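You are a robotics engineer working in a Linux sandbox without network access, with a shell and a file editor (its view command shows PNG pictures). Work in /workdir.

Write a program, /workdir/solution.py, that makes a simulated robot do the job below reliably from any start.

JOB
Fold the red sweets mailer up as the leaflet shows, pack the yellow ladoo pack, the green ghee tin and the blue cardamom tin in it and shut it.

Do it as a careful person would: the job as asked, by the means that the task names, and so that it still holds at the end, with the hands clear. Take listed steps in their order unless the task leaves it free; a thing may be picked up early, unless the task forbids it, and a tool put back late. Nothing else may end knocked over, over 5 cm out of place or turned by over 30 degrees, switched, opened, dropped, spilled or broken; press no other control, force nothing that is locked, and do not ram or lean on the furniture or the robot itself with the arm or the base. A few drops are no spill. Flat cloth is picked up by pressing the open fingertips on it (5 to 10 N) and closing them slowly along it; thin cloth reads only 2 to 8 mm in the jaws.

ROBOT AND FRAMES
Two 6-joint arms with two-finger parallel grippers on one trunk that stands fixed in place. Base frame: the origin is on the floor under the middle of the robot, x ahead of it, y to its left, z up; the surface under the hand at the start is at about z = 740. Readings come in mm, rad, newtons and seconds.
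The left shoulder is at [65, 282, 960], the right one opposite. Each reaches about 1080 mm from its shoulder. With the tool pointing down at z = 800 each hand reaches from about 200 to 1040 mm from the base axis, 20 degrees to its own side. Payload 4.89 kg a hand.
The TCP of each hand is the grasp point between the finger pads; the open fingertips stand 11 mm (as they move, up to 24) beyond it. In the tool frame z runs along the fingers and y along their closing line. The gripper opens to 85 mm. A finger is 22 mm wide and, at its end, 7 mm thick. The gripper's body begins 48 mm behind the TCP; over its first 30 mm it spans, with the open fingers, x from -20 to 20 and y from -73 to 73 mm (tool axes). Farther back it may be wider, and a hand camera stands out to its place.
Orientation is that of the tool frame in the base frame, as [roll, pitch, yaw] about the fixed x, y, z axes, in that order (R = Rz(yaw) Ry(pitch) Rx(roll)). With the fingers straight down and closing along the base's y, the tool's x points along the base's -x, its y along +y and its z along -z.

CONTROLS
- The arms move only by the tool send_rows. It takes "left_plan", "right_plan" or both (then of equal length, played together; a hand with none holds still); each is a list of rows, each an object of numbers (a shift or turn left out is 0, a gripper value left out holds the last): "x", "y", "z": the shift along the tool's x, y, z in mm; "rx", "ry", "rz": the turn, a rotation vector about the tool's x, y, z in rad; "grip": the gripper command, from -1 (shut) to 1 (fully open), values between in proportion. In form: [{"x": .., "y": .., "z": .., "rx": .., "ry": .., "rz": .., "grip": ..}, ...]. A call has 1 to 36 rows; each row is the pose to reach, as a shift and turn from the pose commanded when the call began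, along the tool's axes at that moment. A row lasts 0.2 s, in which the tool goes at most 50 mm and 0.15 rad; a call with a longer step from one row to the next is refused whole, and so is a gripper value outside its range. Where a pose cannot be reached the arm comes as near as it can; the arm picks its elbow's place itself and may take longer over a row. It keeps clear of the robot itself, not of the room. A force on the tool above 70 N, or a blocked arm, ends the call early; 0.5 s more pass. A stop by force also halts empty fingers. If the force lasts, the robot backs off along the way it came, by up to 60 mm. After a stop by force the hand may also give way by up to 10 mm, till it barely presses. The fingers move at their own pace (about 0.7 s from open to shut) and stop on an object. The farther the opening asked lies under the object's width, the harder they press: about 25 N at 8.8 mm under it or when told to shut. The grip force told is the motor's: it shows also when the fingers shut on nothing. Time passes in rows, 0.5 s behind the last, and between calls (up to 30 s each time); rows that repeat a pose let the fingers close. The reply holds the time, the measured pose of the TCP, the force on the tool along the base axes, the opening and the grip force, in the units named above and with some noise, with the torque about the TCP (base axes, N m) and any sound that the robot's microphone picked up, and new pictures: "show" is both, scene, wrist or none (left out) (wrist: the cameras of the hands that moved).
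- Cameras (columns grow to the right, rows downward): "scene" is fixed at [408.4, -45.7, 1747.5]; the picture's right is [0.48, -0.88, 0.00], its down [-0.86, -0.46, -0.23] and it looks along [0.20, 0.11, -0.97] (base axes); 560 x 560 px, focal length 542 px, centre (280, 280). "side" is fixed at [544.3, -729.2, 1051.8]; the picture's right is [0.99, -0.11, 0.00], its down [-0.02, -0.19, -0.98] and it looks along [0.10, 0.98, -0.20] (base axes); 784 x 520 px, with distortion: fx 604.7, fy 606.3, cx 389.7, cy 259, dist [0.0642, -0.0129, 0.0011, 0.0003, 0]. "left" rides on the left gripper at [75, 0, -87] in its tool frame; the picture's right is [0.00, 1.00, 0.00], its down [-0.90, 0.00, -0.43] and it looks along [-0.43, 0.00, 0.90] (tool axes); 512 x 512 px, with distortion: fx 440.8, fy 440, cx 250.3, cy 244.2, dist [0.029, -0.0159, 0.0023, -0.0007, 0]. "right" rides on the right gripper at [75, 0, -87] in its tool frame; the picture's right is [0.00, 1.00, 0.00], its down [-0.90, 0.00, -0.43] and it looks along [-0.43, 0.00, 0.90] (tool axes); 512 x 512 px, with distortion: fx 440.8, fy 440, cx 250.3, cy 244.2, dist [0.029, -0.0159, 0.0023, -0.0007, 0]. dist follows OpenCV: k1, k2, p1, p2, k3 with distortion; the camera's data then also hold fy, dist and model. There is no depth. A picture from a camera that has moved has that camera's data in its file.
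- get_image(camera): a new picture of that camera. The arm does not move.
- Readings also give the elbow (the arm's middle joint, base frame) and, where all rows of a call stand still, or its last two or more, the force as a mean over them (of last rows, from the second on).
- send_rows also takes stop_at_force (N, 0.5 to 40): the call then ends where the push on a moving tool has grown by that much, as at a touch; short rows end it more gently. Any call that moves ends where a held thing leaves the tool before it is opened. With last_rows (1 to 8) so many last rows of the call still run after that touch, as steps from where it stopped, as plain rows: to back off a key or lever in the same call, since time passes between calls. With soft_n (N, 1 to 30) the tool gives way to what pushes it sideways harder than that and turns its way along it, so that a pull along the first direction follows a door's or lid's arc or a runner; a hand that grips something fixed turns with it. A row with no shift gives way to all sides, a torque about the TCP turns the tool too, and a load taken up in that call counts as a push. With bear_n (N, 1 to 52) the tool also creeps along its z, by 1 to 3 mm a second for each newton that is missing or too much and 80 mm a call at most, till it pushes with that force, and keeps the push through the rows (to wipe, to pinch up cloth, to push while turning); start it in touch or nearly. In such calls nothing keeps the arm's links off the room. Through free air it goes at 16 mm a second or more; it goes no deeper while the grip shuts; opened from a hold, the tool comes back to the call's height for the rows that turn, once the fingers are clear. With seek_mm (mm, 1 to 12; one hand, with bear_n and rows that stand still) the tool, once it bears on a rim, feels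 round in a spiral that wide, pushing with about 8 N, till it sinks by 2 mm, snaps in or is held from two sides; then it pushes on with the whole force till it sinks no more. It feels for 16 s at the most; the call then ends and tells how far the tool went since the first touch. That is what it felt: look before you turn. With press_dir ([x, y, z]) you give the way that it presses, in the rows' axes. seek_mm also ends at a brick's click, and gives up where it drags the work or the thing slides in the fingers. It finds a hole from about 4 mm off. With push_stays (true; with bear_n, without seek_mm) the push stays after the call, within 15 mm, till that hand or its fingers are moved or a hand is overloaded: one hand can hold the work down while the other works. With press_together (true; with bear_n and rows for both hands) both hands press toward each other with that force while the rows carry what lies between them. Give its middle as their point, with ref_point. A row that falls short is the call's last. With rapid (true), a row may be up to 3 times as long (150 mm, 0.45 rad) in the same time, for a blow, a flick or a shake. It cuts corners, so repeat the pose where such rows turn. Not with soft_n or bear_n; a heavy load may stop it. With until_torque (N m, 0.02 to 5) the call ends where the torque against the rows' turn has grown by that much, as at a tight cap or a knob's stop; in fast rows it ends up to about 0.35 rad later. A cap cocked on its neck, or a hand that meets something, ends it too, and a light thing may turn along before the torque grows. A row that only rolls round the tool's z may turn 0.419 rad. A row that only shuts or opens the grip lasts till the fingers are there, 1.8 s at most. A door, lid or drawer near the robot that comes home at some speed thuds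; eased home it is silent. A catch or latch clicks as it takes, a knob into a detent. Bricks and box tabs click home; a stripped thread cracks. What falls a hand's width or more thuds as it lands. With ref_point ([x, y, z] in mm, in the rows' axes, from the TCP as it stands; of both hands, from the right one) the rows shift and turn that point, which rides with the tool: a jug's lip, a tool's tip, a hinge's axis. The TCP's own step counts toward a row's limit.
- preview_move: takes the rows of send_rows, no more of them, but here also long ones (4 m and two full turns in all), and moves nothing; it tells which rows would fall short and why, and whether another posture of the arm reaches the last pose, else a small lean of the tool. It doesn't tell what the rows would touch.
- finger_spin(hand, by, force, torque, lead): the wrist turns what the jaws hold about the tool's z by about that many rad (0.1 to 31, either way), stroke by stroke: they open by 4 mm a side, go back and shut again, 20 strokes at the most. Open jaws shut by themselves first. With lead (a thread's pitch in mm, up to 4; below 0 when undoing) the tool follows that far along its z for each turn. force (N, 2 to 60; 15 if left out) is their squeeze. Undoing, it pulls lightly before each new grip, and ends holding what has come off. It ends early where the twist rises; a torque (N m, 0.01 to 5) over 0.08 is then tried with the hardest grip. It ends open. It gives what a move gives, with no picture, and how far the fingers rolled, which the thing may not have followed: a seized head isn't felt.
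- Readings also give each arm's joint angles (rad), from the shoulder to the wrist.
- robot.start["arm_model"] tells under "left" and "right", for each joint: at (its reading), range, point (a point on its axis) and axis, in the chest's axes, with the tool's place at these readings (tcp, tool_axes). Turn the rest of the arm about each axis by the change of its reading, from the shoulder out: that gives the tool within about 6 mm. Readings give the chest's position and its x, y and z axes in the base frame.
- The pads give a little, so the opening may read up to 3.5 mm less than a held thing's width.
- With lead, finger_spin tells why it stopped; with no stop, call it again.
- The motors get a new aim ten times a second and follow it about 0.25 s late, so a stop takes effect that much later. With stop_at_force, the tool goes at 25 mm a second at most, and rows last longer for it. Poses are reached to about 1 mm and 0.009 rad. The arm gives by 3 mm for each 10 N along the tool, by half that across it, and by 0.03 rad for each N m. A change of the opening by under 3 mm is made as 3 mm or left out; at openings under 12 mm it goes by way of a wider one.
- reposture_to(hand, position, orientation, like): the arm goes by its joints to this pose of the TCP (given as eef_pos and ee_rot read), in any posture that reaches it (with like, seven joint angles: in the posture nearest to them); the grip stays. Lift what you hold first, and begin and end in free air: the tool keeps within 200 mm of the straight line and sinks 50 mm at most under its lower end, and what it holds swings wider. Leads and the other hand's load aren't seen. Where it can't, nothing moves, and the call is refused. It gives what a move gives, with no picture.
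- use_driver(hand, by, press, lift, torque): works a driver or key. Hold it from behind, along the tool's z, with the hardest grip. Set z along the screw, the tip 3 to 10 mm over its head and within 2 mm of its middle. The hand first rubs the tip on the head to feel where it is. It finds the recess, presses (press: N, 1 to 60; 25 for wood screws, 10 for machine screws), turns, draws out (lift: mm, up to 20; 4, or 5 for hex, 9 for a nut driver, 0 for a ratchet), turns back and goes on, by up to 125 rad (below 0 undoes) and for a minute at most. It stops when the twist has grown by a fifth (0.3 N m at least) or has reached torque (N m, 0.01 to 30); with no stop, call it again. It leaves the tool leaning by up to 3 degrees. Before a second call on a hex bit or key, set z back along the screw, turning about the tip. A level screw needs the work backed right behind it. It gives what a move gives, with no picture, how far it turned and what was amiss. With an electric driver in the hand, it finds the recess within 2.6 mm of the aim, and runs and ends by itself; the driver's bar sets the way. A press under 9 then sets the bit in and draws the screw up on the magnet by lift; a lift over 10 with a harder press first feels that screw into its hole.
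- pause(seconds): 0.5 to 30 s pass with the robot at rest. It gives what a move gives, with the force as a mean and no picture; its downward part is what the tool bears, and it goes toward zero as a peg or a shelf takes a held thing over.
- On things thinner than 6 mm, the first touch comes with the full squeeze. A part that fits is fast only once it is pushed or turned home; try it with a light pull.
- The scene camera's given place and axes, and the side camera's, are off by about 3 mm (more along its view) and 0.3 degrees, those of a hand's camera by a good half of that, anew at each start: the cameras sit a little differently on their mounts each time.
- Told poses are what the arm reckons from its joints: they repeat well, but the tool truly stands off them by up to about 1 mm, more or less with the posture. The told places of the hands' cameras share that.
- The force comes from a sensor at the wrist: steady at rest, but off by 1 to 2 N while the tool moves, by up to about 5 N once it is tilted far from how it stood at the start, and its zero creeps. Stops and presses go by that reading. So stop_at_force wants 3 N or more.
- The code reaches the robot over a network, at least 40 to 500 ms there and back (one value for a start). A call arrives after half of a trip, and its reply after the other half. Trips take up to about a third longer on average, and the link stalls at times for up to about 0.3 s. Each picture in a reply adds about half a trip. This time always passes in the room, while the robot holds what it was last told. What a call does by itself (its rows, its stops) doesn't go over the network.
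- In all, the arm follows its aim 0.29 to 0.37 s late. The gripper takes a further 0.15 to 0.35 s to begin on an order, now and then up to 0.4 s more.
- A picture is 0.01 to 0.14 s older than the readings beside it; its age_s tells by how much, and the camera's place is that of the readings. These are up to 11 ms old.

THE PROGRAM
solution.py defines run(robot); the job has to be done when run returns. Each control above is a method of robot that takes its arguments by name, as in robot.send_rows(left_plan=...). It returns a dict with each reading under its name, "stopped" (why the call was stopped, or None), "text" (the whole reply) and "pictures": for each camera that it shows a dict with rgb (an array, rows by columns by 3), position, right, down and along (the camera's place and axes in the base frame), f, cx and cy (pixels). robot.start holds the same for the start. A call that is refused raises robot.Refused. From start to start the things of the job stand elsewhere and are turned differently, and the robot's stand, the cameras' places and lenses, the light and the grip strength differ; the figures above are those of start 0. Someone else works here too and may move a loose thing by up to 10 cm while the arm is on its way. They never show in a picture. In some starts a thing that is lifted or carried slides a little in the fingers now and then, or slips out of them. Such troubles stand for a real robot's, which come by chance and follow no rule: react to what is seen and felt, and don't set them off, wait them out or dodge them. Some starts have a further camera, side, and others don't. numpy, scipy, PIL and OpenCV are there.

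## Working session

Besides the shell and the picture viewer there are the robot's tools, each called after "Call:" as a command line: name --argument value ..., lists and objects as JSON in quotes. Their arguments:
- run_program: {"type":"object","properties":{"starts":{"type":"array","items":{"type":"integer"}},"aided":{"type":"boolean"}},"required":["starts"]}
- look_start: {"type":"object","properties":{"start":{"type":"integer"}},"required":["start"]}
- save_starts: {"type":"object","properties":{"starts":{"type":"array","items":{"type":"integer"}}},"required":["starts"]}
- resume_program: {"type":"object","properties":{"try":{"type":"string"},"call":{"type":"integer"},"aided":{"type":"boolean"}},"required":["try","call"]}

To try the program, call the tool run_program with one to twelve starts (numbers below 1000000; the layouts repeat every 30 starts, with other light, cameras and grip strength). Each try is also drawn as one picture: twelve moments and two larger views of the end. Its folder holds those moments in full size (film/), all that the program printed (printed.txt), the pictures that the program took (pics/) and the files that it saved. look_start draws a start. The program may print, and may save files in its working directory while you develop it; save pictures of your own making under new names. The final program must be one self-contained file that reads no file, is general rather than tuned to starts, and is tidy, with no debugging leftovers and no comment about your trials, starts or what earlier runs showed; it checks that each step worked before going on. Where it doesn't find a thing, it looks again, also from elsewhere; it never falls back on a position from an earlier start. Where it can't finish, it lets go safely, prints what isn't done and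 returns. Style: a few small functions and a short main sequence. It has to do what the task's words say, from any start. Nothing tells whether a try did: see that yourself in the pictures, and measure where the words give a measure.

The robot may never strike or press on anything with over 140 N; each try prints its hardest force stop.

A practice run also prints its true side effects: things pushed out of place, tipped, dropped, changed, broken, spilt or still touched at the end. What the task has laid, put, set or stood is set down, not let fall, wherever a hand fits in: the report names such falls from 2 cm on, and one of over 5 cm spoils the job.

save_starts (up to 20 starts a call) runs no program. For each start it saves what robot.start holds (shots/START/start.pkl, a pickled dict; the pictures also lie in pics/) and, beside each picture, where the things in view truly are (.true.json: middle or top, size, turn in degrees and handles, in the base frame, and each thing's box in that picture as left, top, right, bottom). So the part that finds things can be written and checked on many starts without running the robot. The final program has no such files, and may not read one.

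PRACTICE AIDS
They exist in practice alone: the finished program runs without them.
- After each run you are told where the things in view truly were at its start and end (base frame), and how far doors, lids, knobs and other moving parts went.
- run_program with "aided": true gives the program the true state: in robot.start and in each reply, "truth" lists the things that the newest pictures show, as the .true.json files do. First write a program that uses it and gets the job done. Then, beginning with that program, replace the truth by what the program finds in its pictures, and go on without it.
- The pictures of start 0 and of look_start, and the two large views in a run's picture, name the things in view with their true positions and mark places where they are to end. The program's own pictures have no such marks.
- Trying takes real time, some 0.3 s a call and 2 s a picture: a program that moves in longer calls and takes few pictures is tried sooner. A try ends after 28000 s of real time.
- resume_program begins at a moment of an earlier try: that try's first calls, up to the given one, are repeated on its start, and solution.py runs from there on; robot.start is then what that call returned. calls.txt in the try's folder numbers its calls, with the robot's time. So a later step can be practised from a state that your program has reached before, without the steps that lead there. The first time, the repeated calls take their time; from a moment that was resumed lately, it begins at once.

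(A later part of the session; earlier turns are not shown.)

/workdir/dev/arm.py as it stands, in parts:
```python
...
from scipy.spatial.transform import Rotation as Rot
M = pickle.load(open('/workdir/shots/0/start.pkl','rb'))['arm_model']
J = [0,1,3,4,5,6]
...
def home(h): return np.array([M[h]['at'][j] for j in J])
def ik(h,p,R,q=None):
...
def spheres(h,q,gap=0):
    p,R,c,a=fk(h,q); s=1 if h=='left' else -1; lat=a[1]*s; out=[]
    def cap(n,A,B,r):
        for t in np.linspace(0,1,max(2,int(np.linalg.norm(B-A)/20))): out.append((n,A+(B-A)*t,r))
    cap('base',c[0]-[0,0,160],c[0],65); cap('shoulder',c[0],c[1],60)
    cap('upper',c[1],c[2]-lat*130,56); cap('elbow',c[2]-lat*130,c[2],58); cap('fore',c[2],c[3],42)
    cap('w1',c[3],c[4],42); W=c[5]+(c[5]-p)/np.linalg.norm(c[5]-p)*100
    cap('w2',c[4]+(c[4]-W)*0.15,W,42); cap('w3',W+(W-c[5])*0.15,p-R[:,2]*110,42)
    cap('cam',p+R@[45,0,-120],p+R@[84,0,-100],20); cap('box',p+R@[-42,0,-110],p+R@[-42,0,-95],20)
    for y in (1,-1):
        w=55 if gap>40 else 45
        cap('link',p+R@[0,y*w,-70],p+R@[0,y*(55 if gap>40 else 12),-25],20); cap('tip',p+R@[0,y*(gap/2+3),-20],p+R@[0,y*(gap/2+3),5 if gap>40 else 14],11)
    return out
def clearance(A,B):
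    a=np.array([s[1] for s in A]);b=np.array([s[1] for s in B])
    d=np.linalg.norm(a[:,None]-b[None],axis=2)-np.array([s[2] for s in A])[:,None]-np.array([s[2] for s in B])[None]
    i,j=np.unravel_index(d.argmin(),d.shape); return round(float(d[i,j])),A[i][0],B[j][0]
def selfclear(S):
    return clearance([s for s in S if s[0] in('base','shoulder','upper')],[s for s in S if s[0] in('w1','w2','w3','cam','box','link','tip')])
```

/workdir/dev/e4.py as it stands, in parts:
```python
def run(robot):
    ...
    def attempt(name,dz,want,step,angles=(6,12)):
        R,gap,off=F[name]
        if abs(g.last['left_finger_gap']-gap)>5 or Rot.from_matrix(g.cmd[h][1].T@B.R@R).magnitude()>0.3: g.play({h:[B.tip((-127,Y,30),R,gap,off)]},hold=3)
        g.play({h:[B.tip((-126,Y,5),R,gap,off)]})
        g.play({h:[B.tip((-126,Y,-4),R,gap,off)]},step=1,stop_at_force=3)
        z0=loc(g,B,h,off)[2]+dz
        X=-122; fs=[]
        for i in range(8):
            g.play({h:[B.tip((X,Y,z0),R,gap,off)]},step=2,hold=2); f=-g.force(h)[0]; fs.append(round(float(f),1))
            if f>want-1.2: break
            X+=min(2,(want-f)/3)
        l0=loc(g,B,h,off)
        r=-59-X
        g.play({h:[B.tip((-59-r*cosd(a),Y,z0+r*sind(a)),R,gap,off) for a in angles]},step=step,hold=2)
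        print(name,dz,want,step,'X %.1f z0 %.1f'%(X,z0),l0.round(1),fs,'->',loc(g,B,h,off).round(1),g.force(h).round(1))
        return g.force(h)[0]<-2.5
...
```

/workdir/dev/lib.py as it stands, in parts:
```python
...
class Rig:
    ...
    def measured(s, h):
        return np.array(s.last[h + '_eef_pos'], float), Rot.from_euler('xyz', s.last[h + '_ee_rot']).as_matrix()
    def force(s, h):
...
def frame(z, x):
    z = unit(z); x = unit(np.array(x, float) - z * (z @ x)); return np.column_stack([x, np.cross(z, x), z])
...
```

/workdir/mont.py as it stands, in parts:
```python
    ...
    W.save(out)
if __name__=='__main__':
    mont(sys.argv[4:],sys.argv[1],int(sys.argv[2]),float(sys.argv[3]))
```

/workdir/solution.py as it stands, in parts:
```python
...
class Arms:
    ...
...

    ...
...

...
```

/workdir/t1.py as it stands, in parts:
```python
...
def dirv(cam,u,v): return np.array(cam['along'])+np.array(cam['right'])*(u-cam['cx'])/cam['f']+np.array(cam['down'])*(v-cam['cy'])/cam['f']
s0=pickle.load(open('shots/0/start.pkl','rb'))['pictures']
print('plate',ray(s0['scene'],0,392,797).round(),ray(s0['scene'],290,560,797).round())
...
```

```bash
cd /workdir && mkdir -p src
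cat > src/a_core.py <<'E'
"""Fold the red sweets mailer, pack the three goods in it and shut it.

Lengths are in mm, angles in degrees, forces in N. The mailer's frame has its
origin on the board under the middle of the floor panel, X toward the lid,
Y to the left and Z up. A side is +1 (left) or -1 (right).
"""
from collections import namedtuple

import cv2
import numpy as np
from scipy.optimize import least_squares
from scipy.spatial.transform import Rotation

LEFT, RIGHT = 1, -1
HAND = {LEFT: "left", RIGHT: "right"}
X, Y, Z = np.eye(3)
OPEN = 85.0

Pose = namedtuple("Pose", "p R gap")


class GiveUp(Exception):
    """The job can't be finished."""


def sin(deg):
    return np.sin(np.radians(deg))


def cos(deg):
    return np.cos(np.radians(deg))


def unit(v):
    return np.asarray(v, float) / np.linalg.norm(v)


def turn(axis, deg):
    return Rotation.from_rotvec(unit(axis) * np.radians(deg)).as_matrix()


def wrap(deg, period=360):
    return (deg + period / 2) % period - period / 2


def tool_axes(camera=-X, toward=X, lean=0.0):
    """Fingers down, hand camera on the given side, wrist leaning toward a direction."""
    return turn(np.cross(Z, toward), lean) @ np.column_stack([camera, np.cross(-Z, camera), -Z])


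def fingertip(gap, finger=0):
    """In the tool frame: the inner edge of a fingertip (+1, -1), or the middle between both (0)."""
    return np.array([0, finger * gap / 2, np.sqrt(57.15 ** 2 - (gap / 2 - 5.5) ** 2) - 32.4])


def shifted(pose, by):
    return pose._replace(p=pose.p + by)


class Frame:
    """An upright frame, given in the base frame."""

    def __init__(self, origin, yaw):
        self.origin, self.yaw, self.R = np.array(origin, float), yaw, turn(Z, yaw)

    def world(self, points):
        return np.asarray(points, float) @ self.R.T + self.origin

    def local(self, points):
        return (np.asarray(points, float) - self.origin) @ self.R

    def pose(self, point, axes, gap=0.0, part=None):
        """The hand's pose that puts a part of it (by default its tips) at a point."""
        R = self.R @ axes
        return Pose(self.world(point) - R @ (fingertip(gap) if part is None else part), R, gap)


class Arms:
    """Sends paths of absolute poses and keeps track of what was commanded."""

    def __init__(self, robot):
        self.robot, self.reply = robot, robot.start
        self.aim = {s: self.pose(s) for s in HAND}

    def pose(self, side):
        read = lambda name: self.reply[f"{HAND[side]}_{name}"]
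        return Pose(np.array(read("eef_pos"), float), Rotation.from_euler("xyz", read("ee_rot")).as_matrix(),
                    float(np.clip(read("finger_gap"), 0, OPEN)))

    def force(self, side):
        name = HAND[side]
        return np.array(self.reply.get(f"{name}_mean force", self.reply[f"{name}_contact_force"]), float)

    def _steps(self, paths, step):
        """Cut the paths into rows of the same number for all hands."""
        rows = {s: [self.aim[s]] for s in paths}
        for goals in zip(*paths.values()):
            legs = {s: (rows[s][-1], b, Rotation.from_matrix(rows[s][-1].R.T @ b.R)) for s, b in zip(paths, goals)}
            n = max(int(max(np.linalg.norm(b.p - a.p) / step, spin.magnitude() / 0.14) - 1e-3) + 1
                    for a, b, spin in legs.values())
            for s, (a, b, spin) in legs.items():
                rows[s] += [Pose(a.p + (b.p - a.p) * k / n, a.R @ Rotation.from_rotvec(spin.as_rotvec() * k / n).as_matrix(), b.gap)
                            for k in range(1, n + 1)]
        return {s: r[1:] for s, r in rows.items()}

    def _plan(self, side, poses):
        p, R, _ = self.aim[side]
        return [dict(zip(("x", "y", "z", "rx", "ry", "rz", "grip"), map(float, (
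            *R.T @ (q.p - p), *Rotation.from_matrix(R.T @ q.R).as_rotvec(), 2 * q.gap / OPEN - 1)))) for q in poses]

    def move(self, paths, step=10, wait=0, **options):
        """Follow {side: [poses]} at step mm a row, then stand for wait rows. True if nothing stopped it."""
        rows = {s: r + r[-1:] * wait for s, r in self._steps(paths, step).items()}
        count = len(next(iter(rows.values())))
        for first in range(0, count, 36):
            part = {s: r[first:first + 36] for s, r in rows.items()}
            self.reply = self.robot.send_rows(**{f"{HAND[s]}_plan": self._plan(s, r) for s, r in part.items()}, **options)
            for s, r in part.items():
                self.aim[s] = r[-1]
                if self.reply["stopped"] or "bear_n" in options:
                    self.aim[s] = self.pose(s)._replace(gap=r[-1].gap)
            if self.reply["stopped"]:
                return False
        return True

    def travel(self, paths, step=45, wait=1):
        """Move through free air, and take up from the pose that was reached."""
        if not self.move(paths, step, wait):
            raise GiveUp(f"a hand was stopped on its way ({self.reply['stopped']})")
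        for s in paths:
            self.aim[s] = self.pose(s)._replace(gap=self.aim[s].gap)

    def hop(self, goals, height, wait=1):
        """Bring hands to {side: pose}: straight up to a height of the TCP, across, and straight down."""
        above = lambda pose: shifted(pose, Z * max(0, height - pose.p[2]))
        self.travel({s: [above(self.aim[s]), above(goal), goal] for s, goal in goals.items()}, wait=wait)

    def touch(self, side, way, force=3.0, step=1.5):
        """Move by a vector until the hand meets something. True if it did."""
        return not self.move({side: [shifted(self.aim[side], way)]}, step, stop_at_force=force)

    def bear(self, side, direction, force, path=None, step=10, wait=0, **options):
        """Push with a force along a direction, standing still or following a path."""
        along = self.aim[side].R.T @ direction
        self.move({side: path or [self.aim[side]]}, step, wait, bear_n=force, press_dir=along.tolist(), **options)
E
cat > src/c_fold.py <<'E'


# ---------------------------------------------------------------- folding the tray

# A row of panels that hangs on the floor: outward direction, the crease's distance from the middle,
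# length, the hand that raises it and where along the free edge, its camera's side, the push that grips the edge.
Flap = namedtuple("Flap", "out crease length hand along camera push")
FRONT = Flap(-X, 59, 63, RIGHT, -35 * Y, -Y, 8)
BACK = Flap(X, 59, 232.5, LEFT, 25 * Y, Y, 4.5)
SIDE = {s: Flap(s * Y, 93.2, 130.2, s, 0 * X, -X, 4.5) for s in HAND}
CLEAR = 150          # TCP height over the board that clears the tray's walls


def hold(arms, box, side, spot, lean=15, camera=None, force=22):
    """Press the mailer on the board with one hand's shut fingertips, and leave the hand there."""
    axes = tool_axes(side * Y if camera is None else camera, side * Y, lean)
    arms.hop({side: box.pose((*spot, 12), axes)}, box.origin[2] + CLEAR, wait=2)
    if not arms.touch(side, -16 * Z, 4, step=2.5):
        raise GiveUp("the mailer's floor is not where it was seen")
    arms.bear(side, -Z, force, wait=3, push_stays=True)


def retire(arms, box, *sides):
    """Lift hands straight up, then park them on their own sides."""
    up = {s: shifted(arms.aim[s], Z * max(0, box.origin[2] + CLEAR - arms.aim[s].p[2])) for s in sides}
    arms.travel({s: [up[s], box.pose((0, s * 230, 190), tool_axes(), arms.aim[s].gap)] for s in sides})


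def hook_pose(box, flap, angle, lean, depth, inward=0.0):
    """The open hand with its outer finger behind the flap, the tip a depth past the flap's edge."""
    axes = tool_axes(flap.camera, flap.out, lean)
    part = fingertip(OPEN, np.sign(axes[:, 1] @ flap.out))
    ray = flap.out * cos(angle) + Z * sin(angle)
    behind = flap.out * sin(angle) - Z * cos(angle)
    edge = flap.along + flap.out * flap.crease + 1.5 * (Z + behind) + ray * (flap.length - inward)
    return box.pose(edge + depth * (axes[:, 2] if angle + lean < 90 else -ray), axes, OPEN, part)


def loosen(arms, box, flap, angle):
    """Lift a flat flap by the friction of a finger pad on its edge, so that it stays off the board."""
    side, inward = flap.hand, -box.R @ flap.out
    arms.hop({side: shifted(hook_pose(box, flap, 0, 8, 0, inward=-5), 6 * Z)}, box.origin[2] + CLEAR, wait=2)
    arms.touch(side, -11 * Z, step=1.2)
    arms.move({side: [shifted(arms.aim[side], 0.5 * Z + 2 * inward)]}, wait=2)
    idle = arms.force(side)
    push = lambda: (idle - arms.force(side)) @ inward
    for _ in range(8):
        arms.move({side: [shifted(arms.aim[side], inward * min(2.0, (flap.push - push()) / 3))]}, wait=2)
        if push() > flap.push - 1:
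            break
    log("loosen", push(), box.local(arms.pose(side).p))
    start = arms.aim[side].p - hook_pose(box, flap, 0, 8, 0).p
    arc = [shifted(hook_pose(box, flap, a, 8, 0), start) for a in np.linspace(0, angle, 8)[1:]]
    arms.bear(side, inward, flap.push, arc, step=4.5, wait=1)
    log("lifted", push(), box.local(arms.pose(side).p))
    tell("lifted")
    arms.travel({side: [shifted(arms.aim[side], -12 * inward)]})


def raise_flap(arms, box, flap, start, end, lean=30, depth=16):
    """Hook a finger behind a flap that is off the board, and fold it to an angle."""
    side, outward = flap.hand, box.R @ flap.out
    arc = [hook_pose(box, flap, a, np.clip(85 - a, 0, lean), depth) for a in np.arange(start, end + 1, 5)]
    arms.travel({side: [shifted(arc[0], 25 * outward + 30 * Z), shifted(arc[0], 25 * outward)]}, wait=0)
    arms.move({side: arc}, step=22, wait=1)
    tell("folded")
    arms.move({side: arc[:len(arc) // 3:-2]}, step=45)


def fold_ear(arms, box, side, end):
    """Sweep a fingertip round an ear of the front (end -1) or back (+1) wall, well past square."""
    axes, wall = tool_axes(-X, side * Y, 40), 72
    up, inner = end * X * cos(wall) + Z * sin(wall), -end * X * sin(wall) + Z * cos(wall)
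    crease = end * 59 * X + side * 90 * Y + 30 * up
    path = []
    for a in range(-20, 166, 15):
        behind = side * Y * sin(a) - inner * cos(a)
        clear = 1.5 + 11 * abs(behind[0]) + 5 * abs(behind[1])
        path.append(box.pose(crease + 36 * (side * Y * cos(a) + inner * sin(a)) + clear * behind, axes))
    outside = box.R @ (side * 60 * Y)
    arms.hop({side: shifted(path[0], outside + 20 * Z)}, box.origin[2] + CLEAR, wait=0)
    arms.move({side: path}, step=25, wait=1)
    tell("ear over")
    arms.move({side: path[:6:-2]}, step=25)


def roll_wall(arms, box, side):
    """Stand a side wall up, turn its inner half over the ears and pinch its tabs into the slots."""
    out = side * Y

    def at(y, z, lean, gap):
        axes = tool_axes(-X, out, lean)
        return box.pose(out * y + Z * z, axes, gap, fingertip(gap, -side))

    def over(angle, lean, gap):
        y = 91 - 7 * sin(angle / 2) - 46 * sin(angle) + 1.5 * cos(angle) + 5 * (angle < 90)
        return at(y, 64.5 + 7 * cos(angle / 2) + 46 * cos(angle) + 1.5 * sin(angle), lean, gap)

    stand = [at(93 + 130 * cos(a) + 10, 130 * sin(a) - 18, 20, OPEN) for a in range(35, 86, 10)]
    arms.hop({side: shifted(stand[0], box.R @ out * 20)}, box.origin[2] + CLEAR, wait=0)
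    arms.move({side: stand + [over(0, 20, OPEN)]}, step=25)
    tell("stood")
    arms.move({side: [over(a, 20, OPEN) for a in range(10, 51, 10)]})
    tell("50")
    arms.move({side: [over(a, 20, OPEN) for a in range(60, 106, 15)]})
    tell("105")
    arms.move({side: [over(a, lean, gap) for a, lean, gap in
                      ((110, 18, 75), (115, 16, 66), (120, 14, 58), (127, 11, 50), (135, 8, 43), (143, 5, 36), (150, 2, 30))]}, wait=2)
    tell("150")
    pinch = box.pose(out * 89.7 + 24 * Z, tool_axes(), 0.0)
    arms.move({side: [pinch._replace(gap=g) for g in (22, 14, 6, 0)]}, wait=4)
    log("pinch", arms.pose(side).gap, arms.reply["text"][-200:])
    tell("pinched")
    arms.move({side: [pinch._replace(gap=40)]}, wait=3)
    tell("let go")
E
cat > dev/dbg.py <<'E'


# ---- debug
import os
DBG = {}
def log(*a):
    print('  ', *[np.round(x, 1).tolist() if isinstance(x, (np.ndarray, float, np.floating)) else x for x in a])
def truth(r):
    return {t['name'].replace('red sweets mailer', 'M').strip(): t for t in r.get('truth', [])}
class Spy:
    def __init__(s, robot): s.r = robot; s.n = 0; s.start = robot.start; s.Refused = getattr(robot, 'Refused', Exception)
    def __getattr__(s, name):
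        f = getattr(s.r, name)
        def g(**k):
            r = f(**k); s.n += 1
            extra = [l for l in r.get('text', '').split('\n') if l and not l.startswith(('t:', 'left_', 'right_', 'chest', 'left joints', 'right joints', 'truth'))]
            if extra and name != 'get_image' and not (len(extra) == 1 and 'as much as was asked' in extra[0]): print(f'   msg[{s.n}]:', ' | '.join(extra)[:260])
            return r
        return g
def tell(label, cams=('scene',)):
    arms = DBG['arms']
    if DBG.get('quiet'): return print(f'[{arms.robot.n}] {label}')
    T = {}
    for c in cams: T.update(truth(arms.robot.get_image(camera=c)))
    DBG['T'] = T
    ang = ' '.join(f"{''.join(w[0] for w in n.split()[1:]) if n != 'M lid' else 'lid'}={t['now']:.0f}" for n, t in sorted(T.items()) if 'now' in t and abs(t['now']) > 1.5)
    m = T.get('M', {})
    hs = ' '.join(f"{HAND[h][0].upper()}{np.round(arms.force(h), 0).astype(int).tolist()}" for h in HAND).replace(', ', ',')
    print(f"[{arms.robot.n}] {label}: M{[int(v) for v in m.get('centre', [])]} y{m.get('yaw')} t{m.get('tilt')} {ang} | {hs}".replace(', ', ','))
def begin(robot):
    arms = Arms(Spy(robot)); DBG['arms'] = arms; return arms
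def true_box(cams=('scene',)):
    tell('box', cams); m = DBG['T']['M']; return Frame((*m['centre'][:2], 752), m['yaw'] + 90)
E
cat > dev/m1.py <<'E'


def run(robot):
    arms = begin(robot); box = DBG.get('box') or true_box()
    retire(arms, box, LEFT, RIGHT)
    hold(arms, box, LEFT, (30, 12), 35, -X)
    loosen(arms, box, FRONT, 30); tell('rest')
    raise_flap(arms, box, FRONT, 11, 136, lean=20, depth=9); tell('rest')
    retire(arms, box, LEFT, RIGHT)
    hold(arms, box, RIGHT, (-10, -10), 30, -X)
    loosen(arms, box, BACK, 32); tell('rest')
    hold(arms, box, RIGHT, (-15, -190), 10, -X)
    raise_flap(arms, box, BACK, 10, 140, lean=25); tell('rest')
    retire(arms, box, LEFT, RIGHT)
    hold(arms, box, RIGHT, (-5, -45))
    for end in (-1, 1):
        fold_ear(arms, box, LEFT, end); tell('rest')
    retire(arms, box, LEFT, RIGHT)
    hold(arms, box, LEFT, (-5, 45))
    for end in (-1, 1):
        fold_ear(arms, box, RIGHT, end); tell('rest')
    loosen(arms, box, SIDE[RIGHT], 35); tell('rest')
    raise_flap(arms, box, SIDE[RIGHT], 12, 97); tell('rest')
    roll_wall(arms, box, RIGHT)
    retire(arms, box, LEFT, RIGHT); tell('end')
E
cat > mk.sh <<'E'
#!/bin/bash
cat src/*.py dev/dbg.py "$@" > solution.py; python3 -m py_compile solution.py; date
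E
cat > dev/dry.py <<'E'
"""dry run: python3 -m dev.dry x y  (box origin)"""
import sys, pickle, numpy as np, traceback
from scipy.spatial.transform import Rotation as Rot
from dev.arm import *
import solution as S
class Fake:
    Refused=Exception
    def __init__(s):
        s.start=pickle.load(open('shots/0/start.pkl','rb'))
        s.P={h:(np.array(s.start[h+'_eef_pos']),Rot.from_euler('xyz',s.start[h+'_ee_rot']).as_matrix()) for h in ('left','right')}
        s.q={h:home(h) for h in s.P}; s.g={h:85. for h in s.P}; s.t=0; s.worst={}
    def reply(s,stopped=None):
        r={'stopped':stopped,'text':'','pictures':{}}
        for h,(p,R) in s.P.items():
            r[h+'_eef_pos']=p.tolist(); r[h+'_ee_rot']=Rot.from_matrix(R).as_euler('xyz').tolist(); r[h+'_finger_gap']=s.g[h]; r[h+'_contact_force']=[0,0,0]; r[h+'_grasp_force']=0; r[h+'_torque']=[0,0,0]
        return r
    def get_image(s,camera): return s.reply()
    def send_rows(s,left_plan=None,right_plan=None,**k):
        pl={h:p for h,p in (('left',left_plan),('right',right_plan)) if p}; P0=dict(s.P); n=len(next(iter(pl.values())))
        who=[f for f in traceback.extract_stack() if f.filename.endswith('solution.py')]
        who=[f for f in who if f.name not in('move','travel','hop','touch','bear','g')]
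        key='>'.join(f'{f.name}' for f in who[1:])+':%d'%who[0].lineno
        if 'stop_at_force' in k: n=max(1,n//2)
        for i in range(n):
            for h,p in pl.items():
                r=p[i]; p0,R0=P0[h]
                new=(p0+R0@[r['x'],r['y'],r['z']],R0@Rot.from_rotvec([r['rx'],r['ry'],r['rz']]).as_matrix())
                assert np.linalg.norm(new[0]-s.P[h][0])<50.01 and Rot.from_matrix(new[1]@s.P[h][1].T).magnitude()<0.1501
                s.P[h]=new; s.g[h]=(r['grip']+1)*42.5
                q,e=ik(h,*new,s.q[h])
                if e<0.3: s.q[h]=q
                s.note(key,'reach'+h[0],-e*300,'')
            sp={h:spheres(h,s.q[h],s.g[h]) for h in s.P}
            c=clearance(sp['left'],sp['right']); s.note(key,'arms',c[0],c[1]+'/'+c[2])
            for h in pl:
                c=selfclear(sp[h]); s.note(key,'self'+h[0],c[0],c[1]+'/'+c[2])
                pts=[x for x in sp[h] if x[0] not in('base','shoulder','upper')]
                d=min((np.hypot(max(0,x[1][0]-205),max(0,x[1][2]-800))-x[2],x[0]) for x in pts); s.note(key,'plate'+h[0],d[0],d[1])
                d=min((np.hypot(x[1][0]-60,x[1][1])-x[2]-20,x[0]) for x in pts); s.note(key,'pole'+h[0],d[0],d[1])
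        s.t+=0.2*n+0.8
        return s.reply('force' if 'stop_at_force' in k else None)
    def note(s,key,kind,v,what):
        w=s.worst.setdefault(key,{})
        if kind not in w or v<w[kind][0]: w[kind]=(v,what)
def dry(x,y,fn=None):
    f=Fake(); S.DBG.update(quiet=True,box=S.Frame((x,y,752),0)); S.log=lambda *a:None; S.tell=lambda *a,**k:None
    (fn or S.run)(f)
    print('box',x,y,'time %.0f'%f.t)
    for k,w in f.worst.items():
        bad={a:(round(v[0]),v[1]) for a,v in w.items() if v[0]<(-1 if a.startswith('reach') else 25)}
        if bad: print('  ',k,bad)
if __name__=='__main__':
    a=list(map(float,sys.argv[1:]))
    for i in range(0,len(a),2): dry(a[i],a[i+1])
E
./mk.sh dev/m1.py; time python3 -m dev.dry 600 219 411 130 411 280
```

```text
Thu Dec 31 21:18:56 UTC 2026
box 600.0 219.0 time 206
   raise_flap:301 {'arms': (5, 'link/box')}
   raise_flap:306 {'reachl': (-831, '')}
   raise_flap:316 {'arms': (-16, 'box/link')}
box 411.0 130.0 time 205
   raise_flap:301 {'arms': (5, 'link/box'), 'plater': (16, 'link')}
   fold_ear:310 {'selfl': (19, 'upper/w2')}
   raise_flap:316 {'arms': (-16, 'box/link')}
box 411.0 280.0 time 206
   loosen:300 {'poler': (20, 'elbow')}
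   raise_flap:301 {'arms': (-2, 'upper/w3'), 'plater': (16, 'link'), 'poler': (16, 'elbow')}
   raise_flap:316 {'arms': (-16, 'box/link')}
real	0m6.973s
user	0m6.342s
sys	0m0.221s
```

```bash
cd /workdir; ls -la . src dev runs
```

```text
.:
total 84
drwxr-xr-x 10 agent agent  4096 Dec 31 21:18 .
drwxr-xr-x 22 root  root   4096 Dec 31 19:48 ..
drwxr-xr-x  2 agent agent  4096 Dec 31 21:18 __pycache__
drwxr-xr-x  2 agent agent  4096 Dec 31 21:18 dev
-rw-r--r--  1 agent agent   931 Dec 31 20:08 geo0.py
-rw-r--r--  1 agent agent   893 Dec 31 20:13 grip_view.py
-rwxr-xr-x  1 agent agent    96 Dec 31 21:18 mk.sh
-rw-r--r--  1 agent agent   639 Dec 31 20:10 mont.py
drwxr-xr-x  2 agent agent  4096 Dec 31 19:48 pics
-rw-r--r--  1 agent agent  2339 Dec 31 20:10 rect.py
drwxr-xr-x 12 agent agent  4096 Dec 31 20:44 runs
drwxr-xr-x 32 agent agent  4096 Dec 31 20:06 shots
-rw-r--r--  1 agent agent 14600 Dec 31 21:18 solution.py
drwxr-xr-x  2 agent agent  4096 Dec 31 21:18 src
drwxr-xr-x  3 agent agent  4096 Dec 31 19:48 start0
-rw-r--r--  1 agent agent  1337 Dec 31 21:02 t1.py
drwxr-xr-x  2 agent agent  4096 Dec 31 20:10 v

dev:
total 56
drwxr-xr-x  2 agent agent 4096 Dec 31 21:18 .
drwxr-xr-x 10 agent agent 4096 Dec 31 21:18 ..
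-rw-r--r--  1 agent agent 2456 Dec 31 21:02 arm.py
-rw-r--r--  1 agent agent  402 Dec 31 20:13 cam.py
-rw-r--r--  1 agent agent 1771 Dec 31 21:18 dbg.py
-rw-r--r--  1 agent agent 3150 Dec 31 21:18 dry.py
-rw-r--r--  1 agent agent 1124 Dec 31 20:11 e1.py
-rw-r--r--  1 agent agent 1869 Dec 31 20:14 e2.py
-rw-r--r--  1 agent agent 1880 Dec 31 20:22 e3.py
-rw-r--r--  1 agent agent 2937 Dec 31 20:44 e4.py
-rw-r--r--  1 agent agent  951 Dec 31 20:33 e5.py
-rw-r--r--  1 agent agent 5779 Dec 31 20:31 lib.py
-rw-r--r--  1 agent agent 1011 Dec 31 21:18 m1.py

runs:
total 48
drwxr-xr-x 12 agent agent 4096 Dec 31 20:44 .
drwxr-xr-x 10 agent agent 4096 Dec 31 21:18 ..
drwxr-xr-x  4 agent agent 4096 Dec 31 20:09 003_start0
drwxr-xr-x  4 agent agent 4096 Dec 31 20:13 004_start0
drwxr-xr-x  4 agent agent 4096 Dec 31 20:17 005_start0
drwxr-xr-x  4 agent agent 4096 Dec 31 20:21 006_start0
drwxr-xr-x  4 agent agent 4096 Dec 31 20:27 007_start0
drwxr-xr-x  4 agent agent 4096 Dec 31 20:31 008_start0
drwxr-xr-x  4 agent agent 4096 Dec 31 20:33 009_start0
drwxr-xr-x  4 agent agent 4096 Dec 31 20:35 010_start0
drwxr-xr-x  4 agent agent 4096 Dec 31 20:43 011_start0
drwxr-xr-x  4 agent agent 4096 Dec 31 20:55 012_start0

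src:
total 24
drwxr-xr-x  2 agent agent 4096 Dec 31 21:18 .
drwxr-xr-x 10 agent agent 4096 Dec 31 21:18 ..
-rw-r--r--  1 agent agent 5893 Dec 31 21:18 a_core.py
-rw-r--r--  1 agent agent 5925 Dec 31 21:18 c_fold.py
```

```bash
cd /workdir; cat src/a_core.py src/c_fold.py
```

```text
"""Fold the red sweets mailer, pack the three goods in it and shut it.

Lengths are in mm, angles in degrees, forces in N. The mailer's frame has its
origin on the board under the middle of the floor panel, X toward the lid,
Y to the left and Z up. A side is +1 (left) or -1 (right).
"""
from collections import namedtuple

import cv2
import numpy as np
from scipy.optimize import least_squares
from scipy.spatial.transform import Rotation

LEFT, RIGHT = 1, -1
HAND = {LEFT: "left", RIGHT: "right"}
X, Y, Z = np.eye(3)
OPEN = 85.0

Pose = namedtuple("Pose", "p R gap")


class GiveUp(Exception):
    """The job can't be finished."""


def sin(deg):
    return np.sin(np.radians(deg))


def cos(deg):
    return np.cos(np.radians(deg))


def unit(v):
    return np.asarray(v, float) / np.linalg.norm(v)


def turn(axis, deg):
    return Rotation.from_rotvec(unit(axis) * np.radians(deg)).as_matrix()


def wrap(deg, period=360):
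    return (deg + period / 2) % period - period / 2


def tool_axes(camera=-X, toward=X, lean=0.0):
    """Fingers down, hand camera on the given side, wrist leaning toward a direction."""
    return turn(np.cross(Z, toward), lean) @ np.column_stack([camera, np.cross(-Z, camera), -Z])


def fingertip(gap, finger=0):
    """In the tool frame: the inner edge of a fingertip (+1, -1), or the middle between both (0)."""
    return np.array([0, finger * gap / 2, np.sqrt(57.15 ** 2 - (gap / 2 - 5.5) ** 2) - 32.4])


def shifted(pose, by):
    return pose._replace(p=pose.p + by)


class Frame:
    """An upright frame, given in the base frame."""

    def __init__(self, origin, yaw):
        self.origin, self.yaw, self.R = np.array(origin, float), yaw, turn(Z, yaw)

    def world(self, points):
        return np.asarray(points, float) @ self.R.T + self.origin

    def local(self, points):
        return (np.asarray(points, float) - self.origin) @ self.R

    def pose(self, point, axes, gap=0.0, part=None):
        """The hand's pose that puts a part of it (by default its tips) at a point."""
        R = self.R @ axes
        return Pose(self.world(point) - R @ (fingertip(gap) if part is None else part), R, gap)


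class Arms:
    """Sends paths of absolute poses and keeps track of what was commanded."""

    def __init__(self, robot):
        self.robot, self.reply = robot, robot.start
        self.aim = {s: self.pose(s) for s in HAND}

    def pose(self, side):
        read = lambda name: self.reply[f"{HAND[side]}_{name}"]
        return Pose(np.array(read("eef_pos"), float), Rotation.from_euler("xyz", read("ee_rot")).as_matrix(),
                    float(np.clip(read("finger_gap"), 0, OPEN)))

    def force(self, side):
        name = HAND[side]
        return np.array(self.reply.get(f"{name}_mean force", self.reply[f"{name}_contact_force"]), float)

    def _steps(self, paths, step):
        """Cut the paths into rows of the same number for all hands."""
        rows = {s: [self.aim[s]] for s in paths}
        for goals in zip(*paths.values()):
            legs = {s: (rows[s][-1], b, Rotation.from_matrix(rows[s][-1].R.T @ b.R)) for s, b in zip(paths, goals)}
            n = max(int(max(np.linalg.norm(b.p - a.p) / step, spin.magnitude() / 0.14) - 1e-3) + 1
                    for a, b, spin in legs.values())
            for s, (a, b, spin) in legs.items():
                rows[s] += [Pose(a.p + (b.p - a.p) * k / n, a.R @ Rotation.from_rotvec(spin.as_rotvec() * k / n).as_matrix(), b.gap)
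                            for k in range(1, n + 1)]
        return {s: r[1:] for s, r in rows.items()}

    def _plan(self, side, poses):
        p, R, _ = self.aim[side]
        return [dict(zip(("x", "y", "z", "rx", "ry", "rz", "grip"), map(float, (
            *R.T @ (q.p - p), *Rotation.from_matrix(R.T @ q.R).as_rotvec(), 2 * q.gap / OPEN - 1)))) for q in poses]

    def move(self, paths, step=10, wait=0, **options):
        """Follow {side: [poses]} at step mm a row, then stand for wait rows. True if nothing stopped it."""
        rows = {s: r + r[-1:] * wait for s, r in self._steps(paths, step).items()}
        count = len(next(iter(rows.values())))
        for first in range(0, count, 36):
            part = {s: r[first:first + 36] for s, r in rows.items()}
            self.reply = self.robot.send_rows(**{f"{HAND[s]}_plan": self._plan(s, r) for s, r in part.items()}, **options)
            for s, r in part.items():
                self.aim[s] = r[-1]
                if self.reply["stopped"] or "bear_n" in options:
                    self.aim[s] = self.pose(s)._replace(gap=r[-1].gap)
            if self.reply["stopped"]:
                return False
        return True

    def travel(self, paths, step=45, wait=1):
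        """Move through free air, and take up from the pose that was reached."""
        if not self.move(paths, step, wait):
            raise GiveUp(f"a hand was stopped on its way ({self.reply['stopped']})")
        for s in paths:
            self.aim[s] = self.pose(s)._replace(gap=self.aim[s].gap)

    def hop(self, goals, height, wait=1):
        """Bring hands to {side: pose}: straight up to a height of the TCP, across, and straight down."""
        above = lambda pose: shifted(pose, Z * max(0, height - pose.p[2]))
        self.travel({s: [above(self.aim[s]), above(goal), goal] for s, goal in goals.items()}, wait=wait)

    def touch(self, side, way, force=3.0, step=1.5):
        """Move by a vector until the hand meets something. True if it did."""
        return not self.move({side: [shifted(self.aim[side], way)]}, step, stop_at_force=force)

    def bear(self, side, direction, force, path=None, step=10, wait=0, **options):
        """Push with a force along a direction, standing still or following a path."""
        along = self.aim[side].R.T @ direction
        self.move({side: path or [self.aim[side]]}, step, wait, bear_n=force, press_dir=along.tolist(), **options)


# ---------------------------------------------------------------- folding the tray

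# A row of panels that hangs on the floor: outward direction, the crease's distance from the middle,
# length, the hand that raises it and where along the free edge, its camera's side, the push that grips the edge.
Flap = namedtuple("Flap", "out crease length hand along camera push")
FRONT = Flap(-X, 59, 63, RIGHT, -35 * Y, -Y, 8)
BACK = Flap(X, 59, 232.5, LEFT, 25 * Y, Y, 4.5)
SIDE = {s: Flap(s * Y, 93.2, 130.2, s, 0 * X, -X, 4.5) for s in HAND}
CLEAR = 150          # TCP height over the board that clears the tray's walls


def hold(arms, box, side, spot, lean=15, camera=None, force=22):
    """Press the mailer on the board with one hand's shut fingertips, and leave the hand there."""
    axes = tool_axes(side * Y if camera is None else camera, side * Y, lean)
    arms.hop({side: box.pose((*spot, 12), axes)}, box.origin[2] + CLEAR, wait=2)
    if not arms.touch(side, -16 * Z, 4, step=2.5):
        raise GiveUp("the mailer's floor is not where it was seen")
    arms.bear(side, -Z, force, wait=3, push_stays=True)


def retire(arms, box, *sides):
    """Lift hands straight up, then park them on their own sides."""
    up = {s: shifted(arms.aim[s], Z * max(0, box.origin[2] + CLEAR - arms.aim[s].p[2])) for s in sides}
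    arms.travel({s: [up[s], box.pose((0, s * 230, 190), tool_axes(), arms.aim[s].gap)] for s in sides})


def hook_pose(box, flap, angle, lean, depth, inward=0.0):
    """The open hand with its outer finger behind the flap, the tip a depth past the flap's edge."""
    axes = tool_axes(flap.camera, flap.out, lean)
    part = fingertip(OPEN, np.sign(axes[:, 1] @ flap.out))
    ray = flap.out * cos(angle) + Z * sin(angle)
    behind = flap.out * sin(angle) - Z * cos(angle)
    edge = flap.along + flap.out * flap.crease + 1.5 * (Z + behind) + ray * (flap.length - inward)
    return box.pose(edge + depth * (axes[:, 2] if angle + lean < 90 else -ray), axes, OPEN, part)


def loosen(arms, box, flap, angle):
    """Lift a flat flap by the friction of a finger pad on its edge, so that it stays off the board."""
    side, inward = flap.hand, -box.R @ flap.out
    arms.hop({side: shifted(hook_pose(box, flap, 0, 8, 0, inward=-5), 6 * Z)}, box.origin[2] + CLEAR, wait=2)
    arms.touch(side, -11 * Z, step=1.2)
    arms.move({side: [shifted(arms.aim[side], 0.5 * Z + 2 * inward)]}, wait=2)
    idle = arms.force(side)
    push = lambda: (idle - arms.force(side)) @ inward
    for _ in range(8):
        arms.move({side: [shifted(arms.aim[side], inward * min(2.0, (flap.push - push()) / 3))]}, wait=2)
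        if push() > flap.push - 1:
            break
    log("loosen", push(), box.local(arms.pose(side).p))
    start = arms.aim[side].p - hook_pose(box, flap, 0, 8, 0).p
    arc = [shifted(hook_pose(box, flap, a, 8, 0), start) for a in np.linspace(0, angle, 8)[1:]]
    arms.bear(side, inward, flap.push, arc, step=4.5, wait=1)
    log("lifted", push(), box.local(arms.pose(side).p))
    tell("lifted")
    arms.travel({side: [shifted(arms.aim[side], -12 * inward)]})


def raise_flap(arms, box, flap, start, end, lean=30, depth=16):
    """Hook a finger behind a flap that is off the board, and fold it to an angle."""
    side, outward = flap.hand, box.R @ flap.out
    arc = [hook_pose(box, flap, a, np.clip(85 - a, 0, lean), depth) for a in np.arange(start, end + 1, 5)]
    arms.travel({side: [shifted(arc[0], 25 * outward + 30 * Z), shifted(arc[0], 25 * outward)]}, wait=0)
    arms.move({side: arc}, step=22, wait=1)
    tell("folded")
    arms.move({side: arc[:len(arc) // 3:-2]}, step=45)


def fold_ear(arms, box, side, end):
    """Sweep a fingertip round an ear of the front (end -1) or back (+1) wall, well past square."""
    axes, wall = tool_axes(-X, side * Y, 40), 72
    up, inner = end * X * cos(wall) + Z * sin(wall), -end * X * sin(wall) + Z * cos(wall)
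    crease = end * 59 * X + side * 90 * Y + 30 * up
    path = []
    for a in range(-20, 166, 15):
        behind = side * Y * sin(a) - inner * cos(a)
        clear = 1.5 + 11 * abs(behind[0]) + 5 * abs(behind[1])
        path.append(box.pose(crease + 36 * (side * Y * cos(a) + inner * sin(a)) + clear * behind, axes))
    outside = box.R @ (side * 60 * Y)
    arms.hop({side: shifted(path[0], outside + 20 * Z)}, box.origin[2] + CLEAR, wait=0)
    arms.move({side: path}, step=25, wait=1)
    tell("ear over")
    arms.move({side: path[:6:-2]}, step=25)


def roll_wall(arms, box, side):
    """Stand a side wall up, turn its inner half over the ears and pinch its tabs into the slots."""
    out = side * Y

    def at(y, z, lean, gap):
        axes = tool_axes(-X, out, lean)
        return box.pose(out * y + Z * z, axes, gap, fingertip(gap, -side))

    def over(angle, lean, gap):
        y = 91 - 7 * sin(angle / 2) - 46 * sin(angle) + 1.5 * cos(angle) + 5 * (angle < 90)
        return at(y, 64.5 + 7 * cos(angle / 2) + 46 * cos(angle) + 1.5 * sin(angle), lean, gap)

    stand = [at(93 + 130 * cos(a) + 10, 130 * sin(a) - 18, 20, OPEN) for a in range(35, 86, 10)]
    arms.hop({side: shifted(stand[0], box.R @ out * 20)}, box.origin[2] + CLEAR, wait=0)
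    arms.move({side: stand + [over(0, 20, OPEN)]}, step=25)
    tell("stood")
    arms.move({side: [over(a, 20, OPEN) for a in range(10, 51, 10)]})
    tell("50")
    arms.move({side: [over(a, 20, OPEN) for a in range(60, 106, 15)]})
    tell("105")
    arms.move({side: [over(a, lean, gap) for a, lean, gap in
                      ((110, 18, 75), (115, 16, 66), (120, 14, 58), (127, 11, 50), (135, 8, 43), (143, 5, 36), (150, 2, 30))]}, wait=2)
    tell("150")
    pinch = box.pose(out * 89.7 + 24 * Z, tool_axes(), 0.0)
    arms.move({side: [pinch._replace(gap=g) for g in (22, 14, 6, 0)]}, wait=4)
    log("pinch", arms.pose(side).gap, arms.reply["text"][-200:])
    tell("pinched")
    arms.move({side: [pinch._replace(gap=40)]}, wait=3)
    tell("let go")
```

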